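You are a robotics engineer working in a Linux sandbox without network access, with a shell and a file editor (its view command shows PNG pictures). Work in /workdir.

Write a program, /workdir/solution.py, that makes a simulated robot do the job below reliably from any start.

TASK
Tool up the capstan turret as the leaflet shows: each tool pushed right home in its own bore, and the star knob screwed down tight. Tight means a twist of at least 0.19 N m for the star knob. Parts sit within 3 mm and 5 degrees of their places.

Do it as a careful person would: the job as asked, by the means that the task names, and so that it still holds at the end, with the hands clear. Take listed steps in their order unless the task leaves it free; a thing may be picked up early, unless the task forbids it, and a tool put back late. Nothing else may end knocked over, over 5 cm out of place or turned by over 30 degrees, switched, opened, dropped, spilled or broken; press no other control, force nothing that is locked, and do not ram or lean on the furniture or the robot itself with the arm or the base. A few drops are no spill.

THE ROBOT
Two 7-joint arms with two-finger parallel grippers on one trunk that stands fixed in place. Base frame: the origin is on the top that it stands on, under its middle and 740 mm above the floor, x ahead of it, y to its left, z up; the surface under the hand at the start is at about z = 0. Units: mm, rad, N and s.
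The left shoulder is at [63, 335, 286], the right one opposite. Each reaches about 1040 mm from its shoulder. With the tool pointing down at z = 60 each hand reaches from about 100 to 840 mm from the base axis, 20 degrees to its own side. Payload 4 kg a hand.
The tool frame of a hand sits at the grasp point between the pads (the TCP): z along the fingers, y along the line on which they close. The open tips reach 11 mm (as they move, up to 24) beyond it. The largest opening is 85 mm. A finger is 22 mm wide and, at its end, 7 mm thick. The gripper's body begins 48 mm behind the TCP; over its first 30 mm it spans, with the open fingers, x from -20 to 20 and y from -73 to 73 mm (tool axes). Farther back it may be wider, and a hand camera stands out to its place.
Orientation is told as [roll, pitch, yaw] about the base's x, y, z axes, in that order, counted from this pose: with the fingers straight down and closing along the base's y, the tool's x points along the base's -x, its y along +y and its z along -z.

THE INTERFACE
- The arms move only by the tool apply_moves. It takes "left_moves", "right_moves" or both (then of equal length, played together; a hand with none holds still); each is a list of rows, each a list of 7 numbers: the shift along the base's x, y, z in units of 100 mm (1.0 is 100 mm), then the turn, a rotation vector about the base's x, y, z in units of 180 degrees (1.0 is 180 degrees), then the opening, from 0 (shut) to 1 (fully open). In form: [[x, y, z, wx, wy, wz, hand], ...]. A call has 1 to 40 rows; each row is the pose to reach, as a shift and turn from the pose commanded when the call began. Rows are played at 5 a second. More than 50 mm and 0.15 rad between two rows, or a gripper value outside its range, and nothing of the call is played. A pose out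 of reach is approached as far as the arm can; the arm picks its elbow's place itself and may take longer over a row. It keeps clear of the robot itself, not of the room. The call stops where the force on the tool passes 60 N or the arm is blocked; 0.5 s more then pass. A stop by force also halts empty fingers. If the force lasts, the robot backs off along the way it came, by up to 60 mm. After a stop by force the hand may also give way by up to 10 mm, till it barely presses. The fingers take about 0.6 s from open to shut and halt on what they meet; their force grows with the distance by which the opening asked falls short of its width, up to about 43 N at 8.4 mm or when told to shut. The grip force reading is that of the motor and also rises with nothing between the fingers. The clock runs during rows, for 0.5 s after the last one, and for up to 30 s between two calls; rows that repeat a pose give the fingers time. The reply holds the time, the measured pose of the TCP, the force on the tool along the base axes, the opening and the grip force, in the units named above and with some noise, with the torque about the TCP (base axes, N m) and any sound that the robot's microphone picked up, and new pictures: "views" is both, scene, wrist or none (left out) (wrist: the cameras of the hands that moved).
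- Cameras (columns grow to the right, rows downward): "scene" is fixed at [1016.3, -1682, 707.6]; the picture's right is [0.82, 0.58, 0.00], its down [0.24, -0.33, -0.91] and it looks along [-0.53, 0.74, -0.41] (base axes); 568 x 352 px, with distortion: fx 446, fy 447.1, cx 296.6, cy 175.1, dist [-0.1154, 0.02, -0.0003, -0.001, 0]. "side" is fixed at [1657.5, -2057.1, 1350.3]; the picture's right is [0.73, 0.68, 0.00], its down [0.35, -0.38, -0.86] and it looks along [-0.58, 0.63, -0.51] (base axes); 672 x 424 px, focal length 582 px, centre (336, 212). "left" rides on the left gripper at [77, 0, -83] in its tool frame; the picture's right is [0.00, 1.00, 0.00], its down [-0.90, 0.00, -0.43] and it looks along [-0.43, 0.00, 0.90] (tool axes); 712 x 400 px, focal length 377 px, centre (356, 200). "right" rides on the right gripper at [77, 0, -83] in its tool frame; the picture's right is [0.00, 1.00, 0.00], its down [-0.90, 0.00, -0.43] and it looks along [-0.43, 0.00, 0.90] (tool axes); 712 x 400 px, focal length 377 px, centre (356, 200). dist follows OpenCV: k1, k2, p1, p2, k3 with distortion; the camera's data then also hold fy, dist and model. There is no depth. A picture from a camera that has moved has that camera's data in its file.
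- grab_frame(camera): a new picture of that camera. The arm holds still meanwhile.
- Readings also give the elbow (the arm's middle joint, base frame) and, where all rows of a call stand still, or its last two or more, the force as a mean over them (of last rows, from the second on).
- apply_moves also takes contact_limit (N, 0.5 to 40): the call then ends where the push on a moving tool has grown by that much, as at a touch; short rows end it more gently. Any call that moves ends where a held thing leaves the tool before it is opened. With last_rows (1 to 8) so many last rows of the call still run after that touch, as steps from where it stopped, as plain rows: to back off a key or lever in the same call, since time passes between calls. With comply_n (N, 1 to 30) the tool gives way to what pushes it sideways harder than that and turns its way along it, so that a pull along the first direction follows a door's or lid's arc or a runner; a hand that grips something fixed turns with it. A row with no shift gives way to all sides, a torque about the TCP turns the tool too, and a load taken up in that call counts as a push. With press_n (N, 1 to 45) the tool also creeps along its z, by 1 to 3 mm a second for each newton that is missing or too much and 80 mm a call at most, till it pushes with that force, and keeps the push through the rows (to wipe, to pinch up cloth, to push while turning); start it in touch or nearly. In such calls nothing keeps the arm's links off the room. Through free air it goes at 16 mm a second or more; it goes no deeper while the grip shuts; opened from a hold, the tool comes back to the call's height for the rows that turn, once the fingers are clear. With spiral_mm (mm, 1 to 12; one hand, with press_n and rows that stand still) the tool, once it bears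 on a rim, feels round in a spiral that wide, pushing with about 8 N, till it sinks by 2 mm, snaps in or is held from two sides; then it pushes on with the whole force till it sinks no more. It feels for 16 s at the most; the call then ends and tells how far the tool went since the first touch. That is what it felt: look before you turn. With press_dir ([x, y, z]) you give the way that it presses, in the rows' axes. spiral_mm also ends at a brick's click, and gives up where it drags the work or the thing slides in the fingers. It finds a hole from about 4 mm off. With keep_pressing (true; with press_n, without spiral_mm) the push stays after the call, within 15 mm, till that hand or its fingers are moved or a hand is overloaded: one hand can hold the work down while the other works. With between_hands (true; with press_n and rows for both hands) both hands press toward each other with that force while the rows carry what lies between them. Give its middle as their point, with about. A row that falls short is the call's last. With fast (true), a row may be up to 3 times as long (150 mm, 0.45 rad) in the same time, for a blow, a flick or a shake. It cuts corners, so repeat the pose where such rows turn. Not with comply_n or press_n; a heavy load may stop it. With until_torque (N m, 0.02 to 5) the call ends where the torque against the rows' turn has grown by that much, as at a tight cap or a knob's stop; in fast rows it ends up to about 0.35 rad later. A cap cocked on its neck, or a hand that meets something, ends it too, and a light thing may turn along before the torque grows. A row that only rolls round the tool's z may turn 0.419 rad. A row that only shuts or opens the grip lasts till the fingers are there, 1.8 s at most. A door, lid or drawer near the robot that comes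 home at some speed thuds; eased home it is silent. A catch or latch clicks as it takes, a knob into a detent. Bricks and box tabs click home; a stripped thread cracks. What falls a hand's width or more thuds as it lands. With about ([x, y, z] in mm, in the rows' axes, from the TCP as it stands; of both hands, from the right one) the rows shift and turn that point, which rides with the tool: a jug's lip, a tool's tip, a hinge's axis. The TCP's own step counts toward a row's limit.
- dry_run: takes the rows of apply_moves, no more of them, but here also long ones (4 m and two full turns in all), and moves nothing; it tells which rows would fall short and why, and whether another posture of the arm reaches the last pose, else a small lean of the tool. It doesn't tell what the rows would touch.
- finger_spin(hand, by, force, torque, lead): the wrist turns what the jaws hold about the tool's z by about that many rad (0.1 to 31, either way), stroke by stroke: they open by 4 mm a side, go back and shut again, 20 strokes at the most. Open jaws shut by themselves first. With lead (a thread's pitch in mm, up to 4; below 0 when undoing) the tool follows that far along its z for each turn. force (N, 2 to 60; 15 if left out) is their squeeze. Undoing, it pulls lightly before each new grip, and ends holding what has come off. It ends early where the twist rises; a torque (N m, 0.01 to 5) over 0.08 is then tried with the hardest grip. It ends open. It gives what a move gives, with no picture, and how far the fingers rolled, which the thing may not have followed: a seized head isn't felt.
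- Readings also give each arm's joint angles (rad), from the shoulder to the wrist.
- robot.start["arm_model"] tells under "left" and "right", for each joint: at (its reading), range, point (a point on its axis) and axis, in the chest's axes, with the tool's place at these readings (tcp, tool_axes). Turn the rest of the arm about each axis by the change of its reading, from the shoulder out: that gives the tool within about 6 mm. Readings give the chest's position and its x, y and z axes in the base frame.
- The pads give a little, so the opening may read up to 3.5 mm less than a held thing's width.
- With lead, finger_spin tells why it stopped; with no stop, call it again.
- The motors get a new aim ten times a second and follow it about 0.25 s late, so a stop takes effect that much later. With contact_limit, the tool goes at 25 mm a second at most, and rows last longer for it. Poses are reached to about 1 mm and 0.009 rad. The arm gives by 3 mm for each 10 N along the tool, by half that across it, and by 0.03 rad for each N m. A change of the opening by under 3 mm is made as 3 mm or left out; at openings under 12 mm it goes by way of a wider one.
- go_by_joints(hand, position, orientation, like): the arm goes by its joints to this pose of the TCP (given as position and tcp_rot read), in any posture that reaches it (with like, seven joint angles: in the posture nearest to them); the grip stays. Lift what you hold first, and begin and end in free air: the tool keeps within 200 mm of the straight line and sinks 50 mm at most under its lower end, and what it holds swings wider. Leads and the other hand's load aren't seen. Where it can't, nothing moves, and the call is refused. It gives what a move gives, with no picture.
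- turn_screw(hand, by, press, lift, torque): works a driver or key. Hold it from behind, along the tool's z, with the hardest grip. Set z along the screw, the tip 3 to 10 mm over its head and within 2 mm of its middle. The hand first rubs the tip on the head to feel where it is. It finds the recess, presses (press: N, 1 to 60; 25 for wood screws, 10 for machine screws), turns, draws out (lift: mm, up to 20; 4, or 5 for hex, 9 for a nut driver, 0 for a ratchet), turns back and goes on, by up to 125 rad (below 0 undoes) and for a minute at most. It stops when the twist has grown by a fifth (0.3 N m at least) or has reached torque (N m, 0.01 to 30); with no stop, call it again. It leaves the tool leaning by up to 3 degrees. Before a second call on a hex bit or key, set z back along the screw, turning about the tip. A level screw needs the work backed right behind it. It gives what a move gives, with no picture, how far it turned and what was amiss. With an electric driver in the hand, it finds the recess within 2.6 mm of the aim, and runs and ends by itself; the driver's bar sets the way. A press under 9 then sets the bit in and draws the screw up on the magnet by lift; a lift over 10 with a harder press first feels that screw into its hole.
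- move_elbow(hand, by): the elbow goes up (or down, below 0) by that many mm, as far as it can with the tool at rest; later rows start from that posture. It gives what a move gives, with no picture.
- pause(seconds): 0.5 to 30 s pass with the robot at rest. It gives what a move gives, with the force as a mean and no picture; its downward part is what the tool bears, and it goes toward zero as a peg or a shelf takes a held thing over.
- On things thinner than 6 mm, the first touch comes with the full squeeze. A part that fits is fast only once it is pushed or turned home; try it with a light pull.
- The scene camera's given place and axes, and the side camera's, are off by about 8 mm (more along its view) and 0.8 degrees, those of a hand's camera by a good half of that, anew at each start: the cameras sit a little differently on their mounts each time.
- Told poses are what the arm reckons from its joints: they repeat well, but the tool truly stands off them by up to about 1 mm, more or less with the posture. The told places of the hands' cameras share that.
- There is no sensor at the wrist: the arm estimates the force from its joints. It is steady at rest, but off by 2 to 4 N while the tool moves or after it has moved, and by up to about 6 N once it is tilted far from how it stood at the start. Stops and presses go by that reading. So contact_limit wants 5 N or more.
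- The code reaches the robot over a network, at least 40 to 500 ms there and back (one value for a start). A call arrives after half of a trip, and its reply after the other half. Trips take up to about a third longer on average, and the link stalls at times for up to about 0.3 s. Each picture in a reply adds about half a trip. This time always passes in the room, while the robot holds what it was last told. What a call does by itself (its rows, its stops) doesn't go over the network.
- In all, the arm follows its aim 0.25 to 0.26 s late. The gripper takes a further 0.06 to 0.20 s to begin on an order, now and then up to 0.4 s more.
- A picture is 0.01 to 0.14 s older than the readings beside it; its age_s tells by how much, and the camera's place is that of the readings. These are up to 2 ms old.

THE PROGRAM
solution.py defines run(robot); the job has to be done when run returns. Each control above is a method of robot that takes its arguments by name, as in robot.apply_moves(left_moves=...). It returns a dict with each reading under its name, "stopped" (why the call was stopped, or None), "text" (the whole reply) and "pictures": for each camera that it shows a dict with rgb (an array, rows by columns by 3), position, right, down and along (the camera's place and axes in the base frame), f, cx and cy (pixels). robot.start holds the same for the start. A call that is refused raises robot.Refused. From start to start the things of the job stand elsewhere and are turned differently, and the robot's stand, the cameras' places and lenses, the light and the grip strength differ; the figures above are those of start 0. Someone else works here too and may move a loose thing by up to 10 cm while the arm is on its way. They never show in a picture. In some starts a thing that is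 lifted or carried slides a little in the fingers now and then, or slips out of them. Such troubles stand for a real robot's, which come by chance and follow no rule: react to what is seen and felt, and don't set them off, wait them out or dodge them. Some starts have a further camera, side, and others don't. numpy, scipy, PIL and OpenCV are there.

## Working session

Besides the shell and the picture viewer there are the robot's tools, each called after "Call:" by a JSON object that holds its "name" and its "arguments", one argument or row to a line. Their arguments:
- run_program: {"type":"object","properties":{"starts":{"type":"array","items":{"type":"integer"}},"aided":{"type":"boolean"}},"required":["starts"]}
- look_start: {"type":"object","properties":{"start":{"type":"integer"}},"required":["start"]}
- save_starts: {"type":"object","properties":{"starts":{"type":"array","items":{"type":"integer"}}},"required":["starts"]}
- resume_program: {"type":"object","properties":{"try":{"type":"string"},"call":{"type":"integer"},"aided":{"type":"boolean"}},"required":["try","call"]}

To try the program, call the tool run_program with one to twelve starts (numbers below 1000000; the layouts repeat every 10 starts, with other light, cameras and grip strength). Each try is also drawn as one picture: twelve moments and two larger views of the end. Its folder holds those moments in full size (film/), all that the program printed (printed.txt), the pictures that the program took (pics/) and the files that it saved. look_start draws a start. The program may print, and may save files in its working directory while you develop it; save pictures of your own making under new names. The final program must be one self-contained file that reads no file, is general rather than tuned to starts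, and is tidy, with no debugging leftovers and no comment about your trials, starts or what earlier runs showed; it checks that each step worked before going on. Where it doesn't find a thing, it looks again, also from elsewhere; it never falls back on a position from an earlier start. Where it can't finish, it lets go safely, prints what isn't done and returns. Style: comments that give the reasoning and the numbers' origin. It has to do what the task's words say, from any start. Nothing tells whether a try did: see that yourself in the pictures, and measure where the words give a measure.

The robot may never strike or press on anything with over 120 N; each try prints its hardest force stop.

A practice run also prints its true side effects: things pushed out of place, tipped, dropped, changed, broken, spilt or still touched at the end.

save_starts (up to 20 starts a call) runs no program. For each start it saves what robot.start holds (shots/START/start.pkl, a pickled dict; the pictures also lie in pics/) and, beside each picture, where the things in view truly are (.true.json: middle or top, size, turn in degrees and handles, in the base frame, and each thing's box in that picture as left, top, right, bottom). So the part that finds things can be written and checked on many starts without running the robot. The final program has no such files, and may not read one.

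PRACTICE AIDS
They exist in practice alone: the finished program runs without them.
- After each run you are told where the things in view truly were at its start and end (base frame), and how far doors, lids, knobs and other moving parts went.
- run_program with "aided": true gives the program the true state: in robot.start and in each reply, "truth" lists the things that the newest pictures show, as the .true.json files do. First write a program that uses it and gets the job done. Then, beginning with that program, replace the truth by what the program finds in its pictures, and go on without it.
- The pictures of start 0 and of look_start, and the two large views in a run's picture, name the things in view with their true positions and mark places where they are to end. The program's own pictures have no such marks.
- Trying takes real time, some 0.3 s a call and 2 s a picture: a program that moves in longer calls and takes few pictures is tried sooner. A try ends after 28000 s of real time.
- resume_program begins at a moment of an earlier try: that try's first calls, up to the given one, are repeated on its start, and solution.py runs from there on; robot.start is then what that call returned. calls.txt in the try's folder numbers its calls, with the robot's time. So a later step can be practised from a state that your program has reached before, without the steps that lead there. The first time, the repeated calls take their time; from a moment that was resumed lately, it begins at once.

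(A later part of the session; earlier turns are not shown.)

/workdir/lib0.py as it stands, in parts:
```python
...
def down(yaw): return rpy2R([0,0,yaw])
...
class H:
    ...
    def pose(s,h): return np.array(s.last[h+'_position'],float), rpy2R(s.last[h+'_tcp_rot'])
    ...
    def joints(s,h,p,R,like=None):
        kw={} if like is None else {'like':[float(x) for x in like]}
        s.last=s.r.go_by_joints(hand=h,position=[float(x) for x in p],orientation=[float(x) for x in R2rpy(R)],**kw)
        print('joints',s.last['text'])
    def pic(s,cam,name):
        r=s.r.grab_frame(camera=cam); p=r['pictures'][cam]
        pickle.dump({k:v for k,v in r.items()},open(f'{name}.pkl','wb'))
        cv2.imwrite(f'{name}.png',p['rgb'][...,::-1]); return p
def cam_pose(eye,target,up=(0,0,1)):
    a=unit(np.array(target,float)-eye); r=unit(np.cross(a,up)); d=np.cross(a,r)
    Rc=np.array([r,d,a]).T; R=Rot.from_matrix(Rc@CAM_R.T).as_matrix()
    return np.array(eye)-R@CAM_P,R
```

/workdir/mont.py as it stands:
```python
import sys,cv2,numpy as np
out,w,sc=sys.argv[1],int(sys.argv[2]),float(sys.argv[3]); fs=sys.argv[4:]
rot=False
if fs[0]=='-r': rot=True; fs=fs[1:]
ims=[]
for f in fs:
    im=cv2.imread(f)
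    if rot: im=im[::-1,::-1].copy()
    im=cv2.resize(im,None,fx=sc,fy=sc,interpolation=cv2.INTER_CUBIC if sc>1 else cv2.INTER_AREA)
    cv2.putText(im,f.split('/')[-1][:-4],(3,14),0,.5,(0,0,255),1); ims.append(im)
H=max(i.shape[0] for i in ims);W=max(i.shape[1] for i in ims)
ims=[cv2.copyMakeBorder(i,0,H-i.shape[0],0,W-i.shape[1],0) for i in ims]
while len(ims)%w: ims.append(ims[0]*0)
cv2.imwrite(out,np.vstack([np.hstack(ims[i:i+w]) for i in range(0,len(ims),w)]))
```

View /workdir/tmp/m.png

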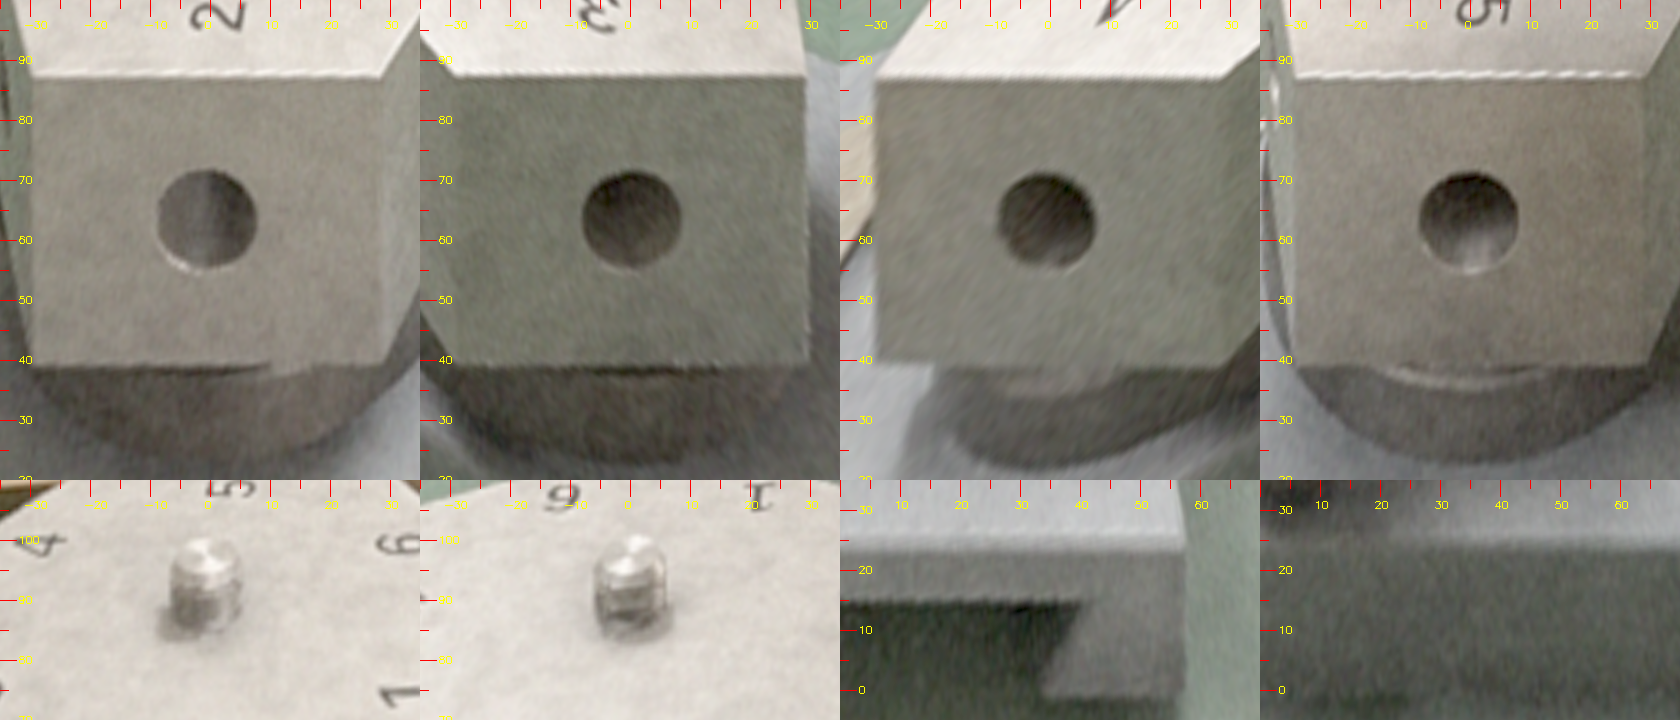

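View /workdir/tmp/m2.png

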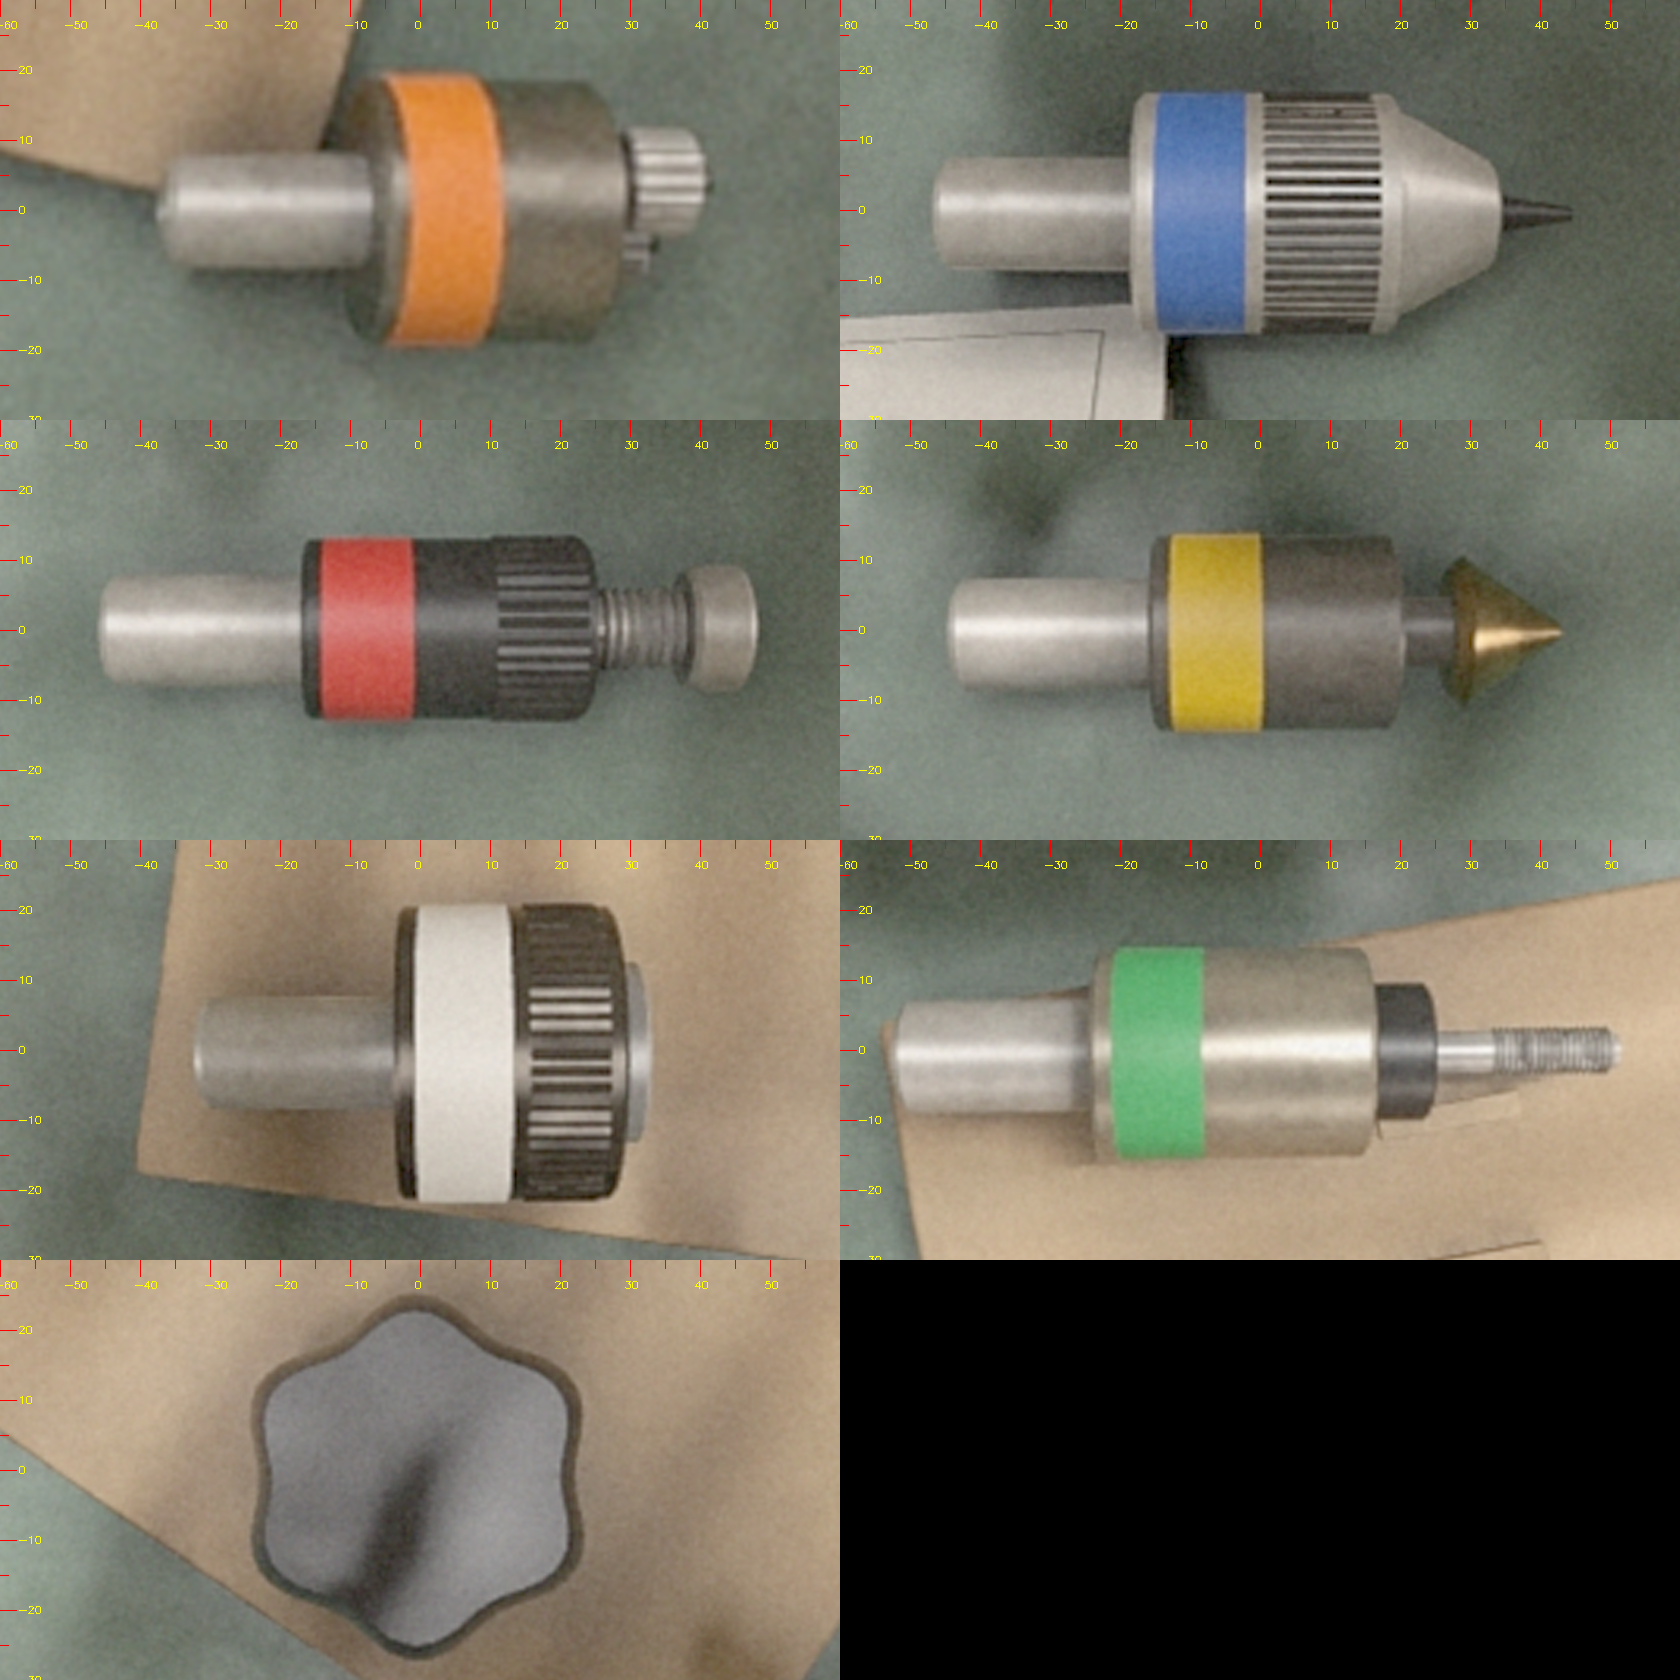

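```bash
cd /workdir; cat >> lib0.py <<'EOF'
class C(H):
    "tracks the commanded pose"
    def __init__(s,robot):
        H.__init__(s,robot); s.c={h:s.pose(h) for h in s.g}
    def sync(s,h): s.c[h]=s.pose(h)
    def rows(s,h,p,R,g=None,step=45,ang=0.13):
        p0,Ra=s.c[h]; d=np.asarray(p,float)-p0; w=Rot.from_matrix(R@Ra.T).as_rotvec()
        n=max(1,int(np.ceil(max(np.linalg.norm(d)/step,np.linalg.norm(w)/ang))))
        g=s.g[h] if g is None else g
        return [[*(d*k/n/100),*(w*k/n/np.pi),g] for k in range(1,n+1)]
    def go(s,h,p,R,g=None,step=45,ang=0.13,hold=0,**kw):
        rows=s.rows(h,p,R,g,step,ang); rows+=[rows[-1]]*hold
        if g is not None: s.g[h]=g
        s.last=s.r.apply_moves(**{h+'_moves':[[float(x) for x in r] for r in rows[:40]]},**kw)
        q,Q=s.pose(h); s.c[h]=(np.array(p,float),R)
        print('go',h,np.round(p,1),'d',np.round(q-p,1),'err',np.round(Rot.from_matrix(R@Q.T).as_rotvec(),3),'F',s.last[h+'_contact_force'],'T',s.last[h+'_wrist_torque'],'w',s.last[h+'_grip_width'],s.last[h+'_gripper_force'],s.last['stopped'])
        s.extra()
        if s.last['stopped'] or 'press_n' in kw or np.linalg.norm(q-p)>8: s.sync(h)
        return s.last
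    def extra(s):
        for l in s.last['text'].split('\n'):
            if not l.startswith(('left_','right_','chest','time_s','truth')): print('    |',l[:300])
    def truth(s,*names):
        r=s.r.grab_frame(camera='side')
        T={t['name']:t for t in r['truth']}
        for n in names:
            if n in T: print('    TRUTH',n,T[n]['centre'],T[n]['yaw'],T[n]['tilt'],T[n]['foot_top_z'])
        return T
EOF
cat > ex3.py <<'EOF'
def run(robot):
    h=C(robot); a='right'
    T={t['name']:t for t in robot.start['truth']}
    t=T['stock stop']; y=np.radians(t['yaw']); u=np.array([np.cos(y),np.sin(y),0]); sh=np.array(t['centre'])-17*u
    p=sh+20*u; p[2]=26; R=down(y)
    h.go(a,p+[0,0,90],R,g=0.6); h.pic(a,'p0'); h.go(a,p+[0,0,90],R); h.go(a,p+[0,0,90],R,hold=4)
    h.go(a,p,R,step=20); h.pic(a,'p1')
    h.go(a,p,R,g=0); h.pic(a,'p2')
    h.go(a,p+[0,0,110],R); h.pic(a,'p3'); h.truth('stock stop')
    c=np.array([218.3,-664,0]); y=1.4163+np.radians(240-360); n=np.array([np.cos(y),np.sin(y),0]); R=down(y)
    z=np.array([0,0,64+13])
    h.go(a,c+n*(50+20+28+8)+[0,0,136],R)
    h.go(a,c+n*(50+20+28+8)+z,R,hold=2); h.pic(a,'p4'); h.truth('stock stop','capstan turret')
    for d in (32,30,28,27,26,24,22,18,14,10,6,4,2,1,0,-1,-2,-3,-4,-6):
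        r=h.go(a,c+n*(50+20+d)+z,R,step=2,hold=2); print(d,'push',np.round(np.dot(r[a+'_contact_force'],n),1))
        if np.dot(r[a+'_contact_force'],n)>35: break
    h.pic(a,'p5');h.truth('stock stop','capstan turret')
    p,R=h.c[a]; h.go(a,p,R,g=0.5); h.pic(a,'p6'); h.go(a,p+[0,0,80],R); h.pic(a,'p7'); h.truth('stock stop','capstan turret')
EOF
cat lib0.py ex3.py > solution.py
```

```text
(no output)
```

Call:
{"name": "run_program", "arguments": {
  "starts": [0],
  "aided": true
}}

```text
start 0: the program ran to its end; ended at 42 s after 42 calls; force stops 0; side effects: none; picture: runs/004_start0/film.png
truly, at the start (base frame, mm): capstan turret middle [222.0, -639.0, 49.0], turned 81.0 degrees; stock stop middle [416.0, -785.0, 13.0], turned -76.0 degrees; countersink middle [346.0, -641.0, 14.0], turned -60.0 degrees; drill chuck middle [58.0, -878.0, 17.0], turned -89.0 degrees; tap holder middle [207.0, -268.0, 27.0], turned -15.0 degrees; knurling head middle [103.0, -1087.0, 19.0], turned -82.0 degrees; die holder middle [389.0, -444.0, 33.0], turned 93.0 degrees; star knob middle [392.0, -335.0, 25.0], turned 120.0 degrees; turret parts board middle [250.0, -979.0, 8.0], turned 83.0 degrees; brown postal box left front ear middle [358.0, 70.0, 2.0], turned to 0.0 degrees (shut 90.0, open 0.0); turret leaflet middle [-66.0, -661.0, 133.0], turned 94.0 degrees; brown postal box inner wall middle [402.0, 170.0, 2.0], turned to 0.0 degrees (shut 90.0, open 0.0); brown postal box front wall middle [357.0, 170.0, 2.0], turned to -0.0 degrees (shut 90.0, open 0.0); brown postal box left side middle [267.0, 69.0, 2.0], turned to 0.0 degrees (shut 90.0, open 0.0); brown postal box middle [267.0, 170.0, 2.0], turned 90.0 degrees; brown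 postal box right front ear middle [358.0, 270.0, 2.0], turned to 0.0 degrees (shut 90.0, open 0.0)
truly, at the end (base frame, mm): capstan turret middle [222.0, -639.0, 49.0], turned 81.0 degrees; stock stop middle [270.0, -706.0, 63.0], turned -39.0 degrees; countersink middle [346.0, -641.0, 14.0], turned -60.0 degrees; drill chuck middle [58.0, -878.0, 17.0], turned -89.0 degrees; tap holder middle [207.0, -268.0, 27.0], turned -15.0 degrees; knurling head middle [103.0, -1087.0, 19.0], turned -82.0 degrees; die holder middle [389.0, -444.0, 33.0], turned 93.0 degrees; star knob middle [392.0, -335.0, 25.0], turned 120.0 degrees; turret parts board middle [250.0, -979.0, 8.0], turned 83.0 degrees; turret leaflet middle [-66.0, -661.0, 133.0], turned 94.0 degrees; brown postal box left front ear middle [358.0, 70.0, 2.0], turned to 0.0 degrees (shut 90.0, open 0.0); turret parts board middle [281.0, -369.0, 8.0], turned 85.0 degrees; brown postal box inner wall middle [402.0, 170.0, 2.0], turned to 0.0 degrees (shut 90.0, open 0.0); brown postal box front wall middle [357.0, 170.0, 2.0], turned to -0.0 degrees (shut 90.0, open 0.0); brown postal box left side middle [267.0, 69.0, 2.0], turned to 0.0 degrees (shut 90.0, open 0.0); brown postal box middle [267.0, 170.0, 2.0], turned 90.0 degrees
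truly, parts that move: brown postal box left front ear turns from 90 (shut) to 0 (open) degrees: 0 at the start, 0 to 0 on the way, 0 at the end; brown postal box inner wall turns from 90 (shut) to 0 (open) degrees: 0 at the start, 0 to 0 on the way, 0 at the end; brown postal box front wall turns from 90 (shut) to 0 (open) degrees: -0 at the start, -0 to -0 on the way, -0 at the end; brown postal box left side turns from 90 (shut) to 0 (open) degrees: 0 at the start, 0 to 0 on the way, 0 at the end; brown postal box right front ear turns from 90 (shut) to 0 (open) degrees: 0 at the start, 0 to 0 on the way, 0 at the end

    | right joints allow a turn about the tool's z of: [1.222, -6.283]
4 push 0.7
go right [ 274.4 -709.2   77. ] d [-0.2  0.2 -0.1] err [ 0.003 -0.003 -0.001] F [0.6, -0.9, -1.2] T [0.28, -0.06, 0.07] w 25.1 42.9 None
    | right joints allow a turn about the tool's z of: [1.396, -6.283]
2 push 1.0
go right [ 273.6 -708.5   77. ] d [0.  0.2 0. ] err [ 0.003 -0.003 -0.001] F [-0.3, -0.4, -1.8] T [0.26, -0.07, 0.03] w 25.1 43.1 None
    | right joints allow a turn about the tool's z of: [1.396, -6.283]
1 push 0.0
go right [ 272.8 -707.9   77. ] d [-0.3  0.1 -0.1] err [ 0.003 -0.003 -0.001] F [0.5, -0.5, -1.1] T [0.22, -0.04, 0.03] w 25.1 42.9 None
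    | right joints allow a turn about the tool's z of: [1.396, -6.283]
0 push 0.7
go right [ 272.  -707.3   77. ] d [ 0.1 -0.   0.2] err [ 0.004 -0.    -0.001] F [1.5, -1.0, -2.1] T [0.22, 0.05, -0.02] w 25.1 42.7 None
    | right joints allow a turn about the tool's z of: [1.396, -6.283]
-1 push 1.8
go right [ 271.3 -706.7   77. ] d [ 0.7 -0.8 -0.2] err [0.003 0.    0.001] F [3.9, -1.3, -1.2] T [0.18, 0.06, -0.1] w 25.1 42.4 None
    | right joints allow a turn about the tool's z of: [1.396, -6.283]
-2 push 3.9
go right [ 270.5 -706.    77. ] d [ 1.4 -1.5  0. ] err [0.004 0.    0.001] F [5.4, -3.1, -2.9] T [0.18, 0.02, -0.08] w 25.1 42.6 None
    | right joints allow a turn about the tool's z of: [1.396, -6.283]
-3 push 6.2
go right [ 269.7 -705.4   77. ] d [ 2.2 -2.1  0.1] err [0.006 0.001 0.001] F [6.2, -4.2, -1.7] T [0.19, 0.04, -0.1] w 25.1 42.3 None
    | right joints allow a turn about the tool's z of: [1.396, -6.283]
-4 push 7.5
go right [ 268.1 -704.1   77. ] d [ 3.9 -3.3  0.1] err [ 0.01   0.004 -0.001] F [8.6, -7.0, -3.0] T [0.18, 0.03, -0.09] w 25.1 42.8 None
    | right joints allow a turn about the tool's z of: [1.396, -6.283]
-6 push 11.1
    TRUTH stock stop [270.0, -706.0, 64.0] -39.0 1 [51.0, 77.0]
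    TRUTH capstan turret [222.0, -639.0, 49.0] 81.0 0 [0.0, 98.0]
go right [ 268.1 -704.1   77. ] d [ 4.  -3.3  0.3] err [ 0.01   0.004 -0.001] F [0.9, 0.3, 0.3] T [0.19, -0.01, 0.03] w 42.4 0.0 None
    | right joints allow a turn about the tool's z of: [1.396, -6.283]
go right [ 268.1 -704.1  157. ] d [-0.3 -0.4  0.2] err [ 0.004 -0.    -0.001] F [-0.4, 1.1, 0.2] T [-0.22, -0.08, -0.1] w 42.4 0.2 None
    | right joints allow a turn about the tool's z of: [1.396, -6.283]
    TRUTH stock stop [270.0, -706.0, 63.0] -39.0 1 [49.0, 77.0]
    TRUTH capstan turret [222.0, -639.0, 49.0] 81.0 0 [0.0, 98.0]
```

```bash
cd /workdir; grep -v "joints allow" runs/004_start0/printed.txt | head -50 | cut -c1-190; python3 mont.py tmp/m.png 2 1 runs/004_start0/p?.png
```

```text
go right [ 416.7 -787.9  116. ] d [ 0.8 -0.4  0. ] err [ 0.    -0.002  0.007] F [-0.8, -0.6, 0.1] T [0.04, -0.19, 0.02] w 51.3 0.2 None
go right [ 416.7 -787.9  116. ] d [ 0.3  0.  -0.5] err [ 0.    -0.002  0.004] F [-1.2, -0.6, 0.4] T [0.02, -0.12, 0.02] w 51.3 0.1 None
go right [ 416.7 -787.9  116. ] d [ 0.3  0.  -0.4] err [ 0.    -0.002  0.004] F [-1.1, -0.8, 0.6] T [0.05, -0.11, 0.04] w 51.3 0.0 None
go right [ 416.7 -787.9   26. ] d [-0.4 -0.3 -0.7] err [-0.001 -0.002  0.004] F [-0.9, 2.3, 0.1] T [-0.26, -0.13, 0.07] w 51.3 0.1 None
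go right [ 416.7 -787.9   26. ] d [-0.2  0.  -0.3] err [0.    0.    0.004] F [-0.6, 2.7, 0.0] T [-0.29, -0.14, 0.04] w 25.1 42.9 None
go right [ 416.7 -787.9  136. ] d [-0.2  0.4 -0.2] err [-0.001 -0.002  0.004] F [0.0, 1.0, -3.7] T [-0.15, -0.04, -0.03] w 25.1 43.1 None
    TRUTH stock stop [416.0, -785.0, 123.0] -76.0 0 [110.0, 135.0]
go right [ 300.8 -730.5  136. ] d [-0.7  0.2  0. ] err [ 0.    -0.003 -0.001] F [0.0, 1.5, -2.1] T [-0.08, -0.11, -0.04] w 25.1 43.0 None
go right [ 300.8 -730.5   77. ] d [ 0.3  0.1 -0.5] err [ 0.003 -0.003 -0.001] F [-0.3, 1.1, -2.2] T [-0.07, -0.14, 0.15] w 25.1 43.0 None
    TRUTH stock stop [299.0, -729.0, 64.0] -39.0 0 [51.0, 77.0]
    TRUTH capstan turret [222.0, -639.0, 49.0] 81.0 0 [0.0, 98.0]
go right [ 297.7 -728.    77. ] d [ 0.4 -0.1  0. ] err [ 0.002 -0.001 -0.001] F [-0.2, 1.6, -1.9] T [-0.05, -0.12, -0.12] w 25.1 42.8 None
32 push -1.2
go right [ 296.2 -726.7   77. ] d [ 0.  -0.2 -0.3] err [ 0.002 -0.001 -0.001] F [-0.5, -0.2, -1.3] T [0.13, -0.31, 0.08] w 25.1 42.6 None
30 push -0.3
go right [ 294.6 -725.5   77. ] d [0.4 0.3 0.1] err [ 0.003 -0.003 -0.001] F [-0.1, 0.1, -1.4] T [0.06, -0.28, 0.06] w 25.1 43.1 None
28 push -0.1
go right [ 293.8 -724.8   77. ] d [-0.3 -0.2  0.4] err [ 0.003 -0.003 -0.001] F [0.2, 0.0, -2.7] T [0.2, -0.23, 0.08] w 25.1 42.7 None
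27 push 0.2
go right [ 293.1 -724.2   77. ] d [-0.1 -0.1 -0.2] err [ 0.003 -0.003 -0.001] F [0.5, 0.6, -2.1] T [0.07, -0.07, -0.02] w 25.1 43.0 None
26 push 0.0
go right [ 291.5 -723.    77. ] d [ 0.3  0.2 -0.1] err [ 0.003 -0.003 -0.001] F [0.3, 0.1, -2.5] T [0.12, 0.05, -0.01] w 25.1 42.6 None
24 push 0.2
go right [ 289.9 -721.7   77. ] d [0.1 0.  0. ] err [ 0.003 -0.003 -0.001] F [1.0, 0.4, -2.2] T [0.15, 0.08, 0.17] w 25.1 42.8 None
22 push 0.5
go right [ 286.8 -719.2   77. ] d [-0.   0.3  0.3] err [ 0.002 -0.001 -0.001] F [0.4, 1.6, -2.4] T [-0.16, 0.01, 0.02] w 25.1 42.9 None
18 push -0.7
go right [ 283.7 -716.7   77. ] d [-0.2 -0.1  0.1] err [ 0.002 -0.001 -0.001] F [1.1, 0.1, -1.6] T [0.14, -0.13, -0.03] w 25.1 42.2 None
14 push 0.8
go right [ 280.6 -714.2   77. ] d [-0.2 -0.   0.2] err [ 0.003 -0.003 -0.001] F [0.6, -0.2, -2.5] T [0.22, -0.16, -0.01] w 25.1 42.3 None
10 push 0.6
go right [ 277.5 -711.7   77. ] d [ 0.3 -0.2  0.1] err [ 0.003 -0.003 -0.001] F [-0.1, -0.6, -1.4] T [0.13, -0.2, -0.02] w 25.1 42.9 None
6 push 0.3
go right [ 275.9 -710.4   77. ] d [-0.4 -0.1  0.3] err [ 0.002 -0.001 -0.001] F [0.3, -0.7, -2.0] T [0.35, -0.07, -0.03] w 25.1 42.8 None
4 push 0.7
go right [ 274.4 -709.2   77. ] d [-0.2  0.2 -0.1] err [ 0.003 -0.003 -0.001] F [0.6, -0.9, -1.2] T [0.28, -0.06, 0.07] w 25.1 42.9 None
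2 push 1.0
go right [ 273.6 -708.5   77. ] d [0.  0.2 0. ] err [ 0.003 -0.003 -0.001] F [-0.3, -0.4, -1.8] T [0.26, -0.07, 0.03] w 25.1 43.1 None
1 push 0.0
go right [ 272.8 -707.9   77. ] d [-0.3  0.1 -0.1] err [ 0.003 -0.003 -0.001] F [0.5, -0.5, -1.1] T [0.22, -0.04, 0.03] w 25.1 42.9 None
0 push 0.7
go right [ 272.  -707.3   77. ] d [ 0.1 -0.   0.2] err [ 0.004 -0.    -0.001] F [1.5, -1.0, -2.1] T [0.22, 0.05, -0.02] w 25.1 42.7 None
-1 push 1.8
go right [ 271.3 -706.7   77. ] d [ 0.7 -0.8 -0.2] err [0.003 0.    0.001] F [3.9, -1.3, -1.2] T [0.18, 0.06, -0.1] w 25.1 42.4 None
-2 push 3.9
go right [ 270.5 -706.    77. ] d [ 1.4 -1.5  0. ] err [0.004 0.    0.001] F [5.4, -3.1, -2.9] T [0.18, 0.02, -0.08] w 25.1 42.6 None
-3 push 6.2
go right [ 269.7 -705.4   77. ] d [ 2.2 -2.1  0.1] err [0.006 0.001 0.001] F [6.2, -4.2, -1.7] T [0.19, 0.04, -0.1] w 25.1 42.3 None
-4 push 7.5
go right [ 268.1 -704.1   77. ] d [ 3.9 -3.3  0.1] err [ 0.01   0.004 -0.001] F [8.6, -7.0, -3.0] T [0.18, 0.03, -0.09] w 25.1 42.8 None
```

View /workdir/tmp/m.png

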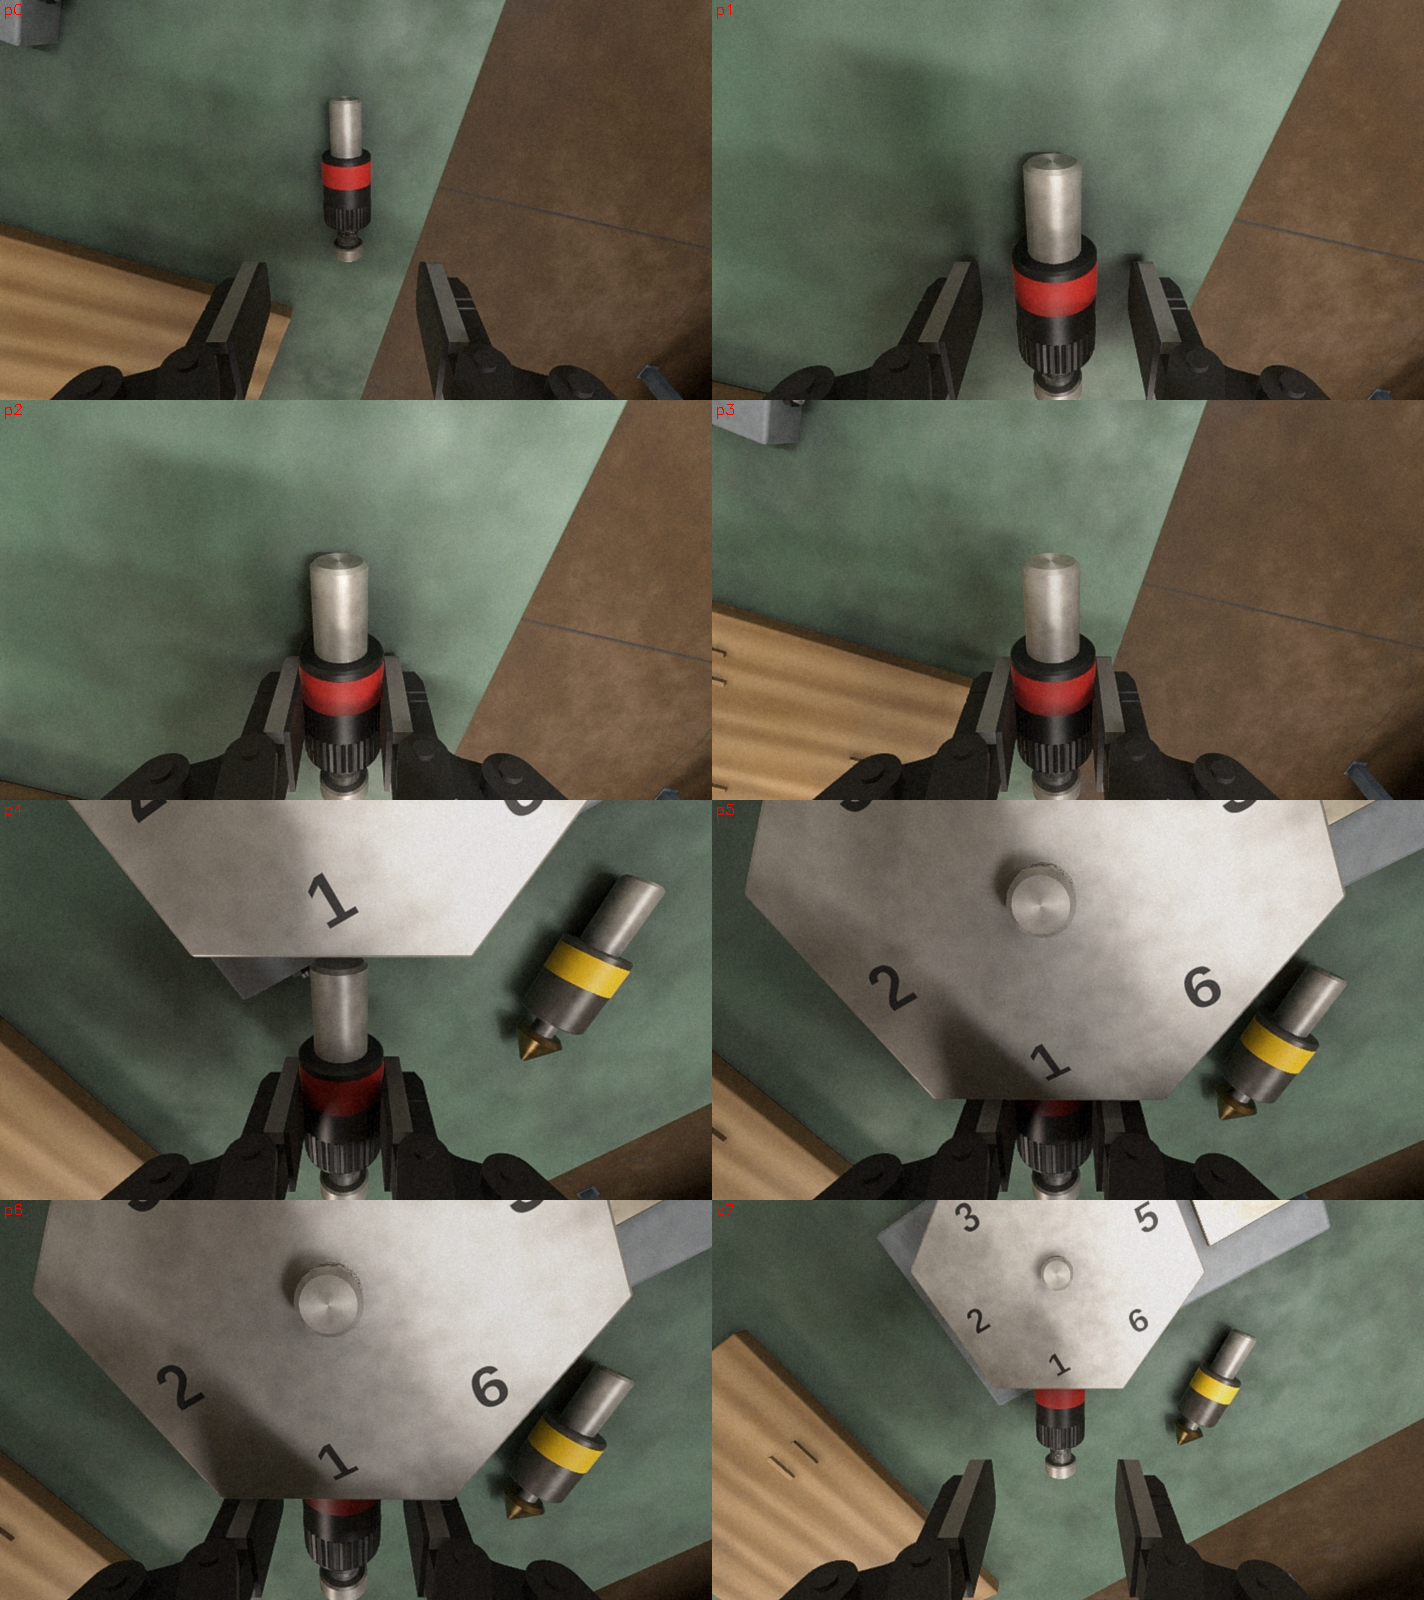

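```bash
cd /workdir; sed -i "s/if not l.startswith(('left_','right_','chest','time_s','truth'))/if not l.startswith(('left_','right_','chest','time_s','truth')) and 'joints allow' not in l/" lib0.py; tail -22 runs/004_start0/calls.txt | tr '\n' ';'; cat > ex4.py <<'EOF'
def run(robot):
    h=C(robot); a='right'; h.g[a]=0
    c=np.array([218.3,-664,0]); y=1.4163+np.radians(240-360); n=np.array([np.cos(y),np.sin(y),0]); R=down(y)
    z=np.array([0,0,64+13])
    for d in (0,-3,-6,-3,0,3,6,0,-6,-9,-12,-15,-18,-21,-24,-27,-30,-33):
        r=h.go(a,c+n*(50+20+d)+z,R,step=2,hold=2); print(d,'push',np.round(np.dot(r[a+'_contact_force'],n),1),'at',np.round(np.dot(h.pose(a)[0]-c,n)-70,2))
        if d<-12: h.truth('stock stop','capstan turret')
        if np.dot(r[a+'_contact_force'],n)>48: break
    d=np.dot(h.pose(a)[0]-c,n)-70
    for e in (0,3,6,9):
        r=h.go(a,c+n*(50+20+d+e)+z,R,step=2,hold=2); print(e,'push',np.round(np.dot(r[a+'_contact_force'],n),1),'at',np.round(np.dot(h.pose(a)[0]-c,n)-70,2))
    h.truth('stock stop','capstan turret')
EOF
cat lib0.py ex4.py > solution.py
```

```text
21 21.4 s apply_moves;22 22.6 s apply_moves;23 24.1 s apply_moves;24 25.5 s apply_moves;25 26.9 s apply_moves;26 28.4 s apply_moves;27 29.6 s apply_moves;28 30.8 s apply_moves;29 31.9 s apply_moves;30 33.1 s apply_moves;31 34.3 s apply_moves;32 35.5 s apply_moves;33 36.6 s apply_moves;34 37.8 s apply_moves;35 39.0 s apply_moves;36 39.0 s grab_frame;37 39.2 s grab_frame;38 40.6 s apply_moves;39 40.7 s grab_frame;40 41.7 s apply_moves;41 41.7 s grab_frame;42 41.9 s grab_frame;
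```

Call:
{"name": "resume_program", "arguments": {
  "try": "004_start0",
  "call": 29,
  "aided": true
}}

```text
start 0: the program ran to its end; ended at 64 s after 30 calls; force stops 0; side effects: turret stock stop is still touched; picture: runs/005_start0/film.png
truly, at the start (base frame, mm): capstan turret middle [222.0, -639.0, 49.0], turned 81.0 degrees; stock stop middle [416.0, -785.0, 13.0], turned -76.0 degrees; countersink middle [346.0, -641.0, 14.0], turned -60.0 degrees; drill chuck middle [58.0, -878.0, 17.0], turned -89.0 degrees; tap holder middle [207.0, -268.0, 27.0], turned -15.0 degrees; knurling head middle [103.0, -1087.0, 19.0], turned -82.0 degrees; die holder middle [389.0, -444.0, 33.0], turned 93.0 degrees; star knob middle [392.0, -335.0, 25.0], turned 120.0 degrees; turret parts board middle [250.0, -979.0, 8.0], turned 83.0 degrees; brown postal box left front ear middle [358.0, 70.0, 2.0], turned to 0.0 degrees (shut 90.0, open 0.0); turret leaflet middle [-66.0, -661.0, 133.0], turned 94.0 degrees; brown postal box inner wall middle [402.0, 170.0, 2.0], turned to 0.0 degrees (shut 90.0, open 0.0); brown postal box front wall middle [357.0, 170.0, 2.0], turned to -0.0 degrees (shut 90.0, open 0.0); brown postal box left side middle [267.0, 69.0, 2.0], turned to 0.0 degrees (shut 90.0, open 0.0); brown postal box middle [267.0, 170.0, 2.0], turned 90.0 degrees; brown postal box right front ear middle [358.0, 270.0, 2.0], turned to 0.0 degrees (shut 90.0, open 0.0)
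truly, at the end (base frame, mm): capstan turret middle [197.0, -618.0, 49.0], turned 81.0 degrees; stock stop middle [245.0, -685.0, 64.0], turned -39.0 degrees; countersink middle [346.0, -641.0, 14.0], turned -60.0 degrees; drill chuck middle [58.0, -878.0, 17.0], turned -89.0 degrees; tap holder middle [207.0, -268.0, 27.0], turned -15.0 degrees; knurling head middle [103.0, -1087.0, 19.0], turned -82.0 degrees; die holder middle [389.0, -444.0, 33.0], turned 93.0 degrees; star knob middle [392.0, -335.0, 25.0], turned 120.0 degrees; turret parts board middle [250.0, -979.0, 8.0], turned 83.0 degrees; turret leaflet middle [-66.0, -661.0, 133.0], turned 94.0 degrees; turret parts board middle [281.0, -369.0, 8.0], turned 85.0 degrees; brown postal box left front ear middle [358.0, 70.0, 2.0], turned to 0.0 degrees (shut 90.0, open 0.0); brown postal box inner wall middle [402.0, 170.0, 2.0], turned to 0.0 degrees (shut 90.0, open 0.0); brown postal box front wall middle [357.0, 170.0, 2.0], turned to -0.0 degrees (shut 90.0, open 0.0); brown postal box left side middle [267.0, 69.0, 2.0], turned to 0.0 degrees (shut 90.0, open 0.0); brown postal box middle [267.0, 170.0, 2.0], turned 90.0 degrees
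truly, parts that move: brown postal box left front ear turns from 90 (shut) to 0 (open) degrees: 0 at the start, 0 to 0 on the way, 0 at the end; brown postal box inner wall turns from 90 (shut) to 0 (open) degrees: 0 at the start, 0 to 0 on the way, 0 at the end; brown postal box front wall turns from 90 (shut) to 0 (open) degrees: -0 at the start, -0 to -0 on the way, -0 at the end; brown postal box left side turns from 90 (shut) to 0 (open) degrees: 0 at the start, 0 to 0 on the way, 0 at the end; brown postal box right front ear turns from 90 (shut) to 0 (open) degrees: 0 at the start, 0 to 0 on the way, 0 at the end
6.6   77. ] d [0.1 0.3 0.5] err [ 0.004 -0.003  0.001] F [14.0, -11.4, -4.7] T [0.23, -0.13, -0.06] w 25.1 42.7 None
-18 push 18.1 at -18.12
    TRUTH stock stop [257.0, -695.0, 64.0] -39.0 0 [52.0, 77.0]
    TRUTH capstan turret [209.0, -628.0, 49.0] 81.0 0 [0.0, 98.0]
go right [ 256.5 -694.7   77. ] d [-0.6  0.3  0.4] err [ 0.004 -0.003  0.001] F [12.6, -9.3, -4.5] T [-0.1, -0.3, -0.08] w 25.1 42.5 None
-21 push 15.6 at -21.65
    TRUTH stock stop [254.0, -693.0, 64.0] -39.0 0 [52.0, 77.0]
    TRUTH capstan turret [206.0, -626.0, 49.0] 81.0 0 [0.0, 98.0]
go right [ 254.1 -692.9   77. ] d [-0.2  0.8  0.4] err [ 0.004 -0.006 -0.001] F [12.1, -9.0, -2.4] T [-0.01, -0.53, -0.15] w 25.1 42.7 None
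-24 push 15.1 at -24.65
    TRUTH stock stop [252.0, -691.0, 64.0] -39.0 0 [52.0, 77.0]
    TRUTH capstan turret [204.0, -624.0, 49.0] 81.0 0 [0.0, 98.0]
go right [ 251.8 -691.    77. ] d [0.1 0.3 0.4] err [ 0.003 -0.005 -0.001] F [14.5, -9.7, -4.1] T [0.13, -0.1, -0.07] w 25.1 42.8 None
-27 push 17.4 at -27.08
    TRUTH stock stop [250.0, -689.0, 64.0] -39.0 0 [52.0, 77.0]
    TRUTH capstan turret [202.0, -622.0, 49.0] 81.0 0 [0.0, 98.0]
go right [ 249.5 -689.1   77. ] d [-0.2  0.2  0.4] err [ 0.003 -0.005 -0.001] F [13.4, -9.0, -4.7] T [-0.09, -0.25, -0.09] w 25.1 42.3 None
-30 push 16.1 at -30.24
    TRUTH stock stop [248.0, -688.0, 64.0] -39.0 0 [52.0, 77.0]
    TRUTH capstan turret [200.0, -620.0, 49.0] 81.0 0 [0.0, 98.0]
go right [ 247.1 -687.2   77. ] d [-0.4  0.7  0.3] err [ 0.004 -0.006 -0.001] F [12.0, -8.5, -2.7] T [-0.08, -0.35, -0.24] w 25.1 43.2 None
-33 push 14.7 at -33.77
    TRUTH stock stop [245.0, -685.0, 64.0] -39.0 0 [52.0, 77.0]
    TRUTH capstan turret [197.0, -618.0, 49.0] 81.0 0 [0.0, 98.0]
go right [ 246.5 -686.7   77. ] d [0.2 0.2 0.4] err [ 0.004 -0.003 -0.001] F [14.4, -9.4, -4.6] T [0.09, -0.13, -0.1] w 25.1 42.6 None
0 push 17.1 at -33.77
go right [ 248.9 -688.6   77. ] d [-2.2  2.1  0.4] err [ 0.003 -0.005  0.001] F [9.9, -7.5, -4.5] T [-0.05, -0.38, -0.02] w 25.1 42.7 None
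3 push 12.4 at -33.77
go right [ 251.2 -690.5   77. ] d [-4.4  3.9  0.1] err [-0.    -0.009 -0.001] F [5.0, -3.7, -1.9] T [-0.01, -0.3, -0.03] w 25.1 42.3 None
6 push 6.2 at -33.63
go right [ 253.5 -692.4   77. ] d [-6.4  5.9 -0.3] err [-0.008 -0.014  0.001] F [1.8, 0.1, -2.1] T [-0.03, -0.22, -0.11] w 25.1 43.2 None
9 push 1.3 at -33.46
    TRUTH stock stop [245.0, -685.0, 64.0] -39.0 1 [50.0, 77.0]
    TRUTH capstan turret [197.0, -618.0, 49.0] 81.0 0 [0.0, 98.0]
```

```bash
cd /workdir; grep -v TRUTH runs/005_start0/printed.txt | head -24 | cut -c1-190
```

```text
go right [ 272.8 -707.9   77. ] d [ 0.2 -0.2  0.1] err [-0.003  0.005 -0.001] F [0.4, 1.4, -2.2] T [-0.02, -0.07, -0.08] w 25.1 42.7 None
0 push -0.6 at 0.26
go right [ 270.5 -706.    77. ] d [ 1.6 -1.4  0.2] err [ 0.002  0.007 -0.001] F [4.3, -1.9, -3.6] T [-0.05, 0.05, -0.15] w 25.1 42.6 None
-3 push 4.5 at -0.88
go right [ 268.1 -704.1   77. ] d [ 4.  -3.3  0.3] err [ 0.004  0.012 -0.002] F [8.9, -5.8, -4.0] T [-0.04, 0.07, -0.18] w 25.1 43.0 None
-6 push 10.6 at -0.88
go right [ 270.5 -706.    77. ] d [ 1.6 -1.4  0.2] err [-0.     0.009 -0.001] F [5.3, -1.0, -2.2] T [-0.01, 0.07, -0.2] w 25.1 42.6 None
-3 push 4.8 at -0.88
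go right [ 272.8 -707.9   77. ] d [-0.4 -0.1 -0.3] err [-0.003  0.005 -0.001] F [0.5, 2.6, -1.0] T [-0.03, -0.04, -0.09] w 25.1 42.4 None
0 push -1.2 at -0.27
go right [ 275.2 -709.8   77. ] d [-0.4 -0.  -0.5] err [-0.003  0.005 -0.001] F [0.7, 1.4, -1.7] T [-0.18, -0.04, -0.01] w 25.1 43.1 None
3 push -0.3 at 2.73
go right [ 277.5 -711.7   77. ] d [-0.4 -0.2 -0.3] err [-0.003  0.005 -0.001] F [-1.0, 2.3, -2.6] T [-0.2, -0.28, -0.07] w 25.1 42.8 None
6 push -2.2 at 5.84
go right [ 272.8 -707.9   77. ] d [ 0.1 -0.3  0.1] err [-0.003  0.005 -0.001] F [-0.3, 1.0, -1.6] T [0.01, -0.08, -0.04] w 25.1 43.3 None
0 push -0.9 at 0.25
go right [ 268.1 -704.1   77. ] d [ 3.7 -3.2  0.3] err [ 0.005  0.011 -0.003] F [7.9, -6.8, -4.8] T [0.08, -0.1, 0.08] w 25.1 43.2 None
-6 push 10.4 at -1.17
go right [ 265.8 -702.3   77. ] d [ 6.  -5.   0.5] err [ 0.009  0.015 -0.004] F [12.3, -10.2, -6.5] T [0.09, -0.14, 0.07] w 25.1 43.2 None
-9 push 16.0 at -1.17
go right [ 263.5 -700.4   77. ] d [ 7.4 -6.1  0.6] err [ 0.012  0.018 -0.002] F [15.1, -11.0, -7.2] T [0.05, -0.08, 0.03] w 25.1 43.0 None
-12 push 18.7 at -2.38
go right [ 261.1 -698.5   77. ] d [-0.   0.3  0.4] err [ 0.004 -0.003  0.001] F [13.3, -9.0, -5.3] T [-0.09, -0.33, -0.13] w 25.1 43.2 None
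-15 push 16.0 at -15.21
```

```bash
cd /workdir; cat > ex5.py <<'EOF'
def run(robot):
    h=C(robot); a='right'
    T={t['name']:t for t in robot.start['truth']}
    # photograph the right hand and the mast with the left camera
    h.go(a,[400,-400,250],down(0)); 
    p,R=cam_pose(np.array([400,-80,340.]),[400,-400,340],up=(0,0,-1))
    try: h.joints('left',p,R)
    except Exception as e: print(e)
    h.sync('left'); h.pic('left','g0')
    h.go(a,[400,-400,250],down(np.pi/2)); h.pic('left','g1')
    h.go(a,[400,-400,250],down(np.pi/2),g=0.3);h.pic('left','g2')
    h.go(a,[400,-400,250],down(0));h.pic('left','g3')
    h.joints('left',[450,450,330],down(0),like=[-0.3,0.4,0,1.5,0,1.2,1.3]); h.sync('left')
    t=T['star knob']; y=np.radians(t['yaw']); c=np.array(t['centre']); R=down(np.radians(30))
    p=np.array([c[0],c[1],38+6.]); h.go(a,p+[0,0,80],R,g=0.8); h.pic(a,'k0'); h.go(a,p,R,step=20); h.go(a,p,R,g=0); h.pic(a,'k1')
    h.go(a,p+[0,0,200],R); 
    p2,R2=cam_pose(np.array([392,-150,200.]),[392,-335,230],up=(0,0,-1))
    try:
        h.joints('left',p2,R2); h.sync('left'); h.pic('left','k2')
    except Exception as e: print(e)
    h.truth('star knob')
    c=np.array([218.3,-664,0]); R=down(np.radians(-60))
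    h.go(a,c+[0,0,244],R); h.go(a,c+[0,0,140],R,hold=2); h.pic(a,'k3'); h.truth('star knob')
    for z in (132,130,128,126,124,122,120,118):
        r=h.go(a,c+[0,0,z],R,step=2,hold=2); h.truth('star knob')
        if r[a+'_contact_force'][2]>5: break
    for k in range(4):
        h.last=r=robot.finger_spin(hand=a,by=25,force=20,torque=0.3,lead=1.75); print(r['text'].split('truth')[0]); h.sync(a); h.truth('star knob','capstan turret')
        if r['stopped'] or 'twist' in r['text']: break
    h.pic(a,'k4')
EOF
cat lib0.py ex5.py > solution.py
```

```text
(no output)
```

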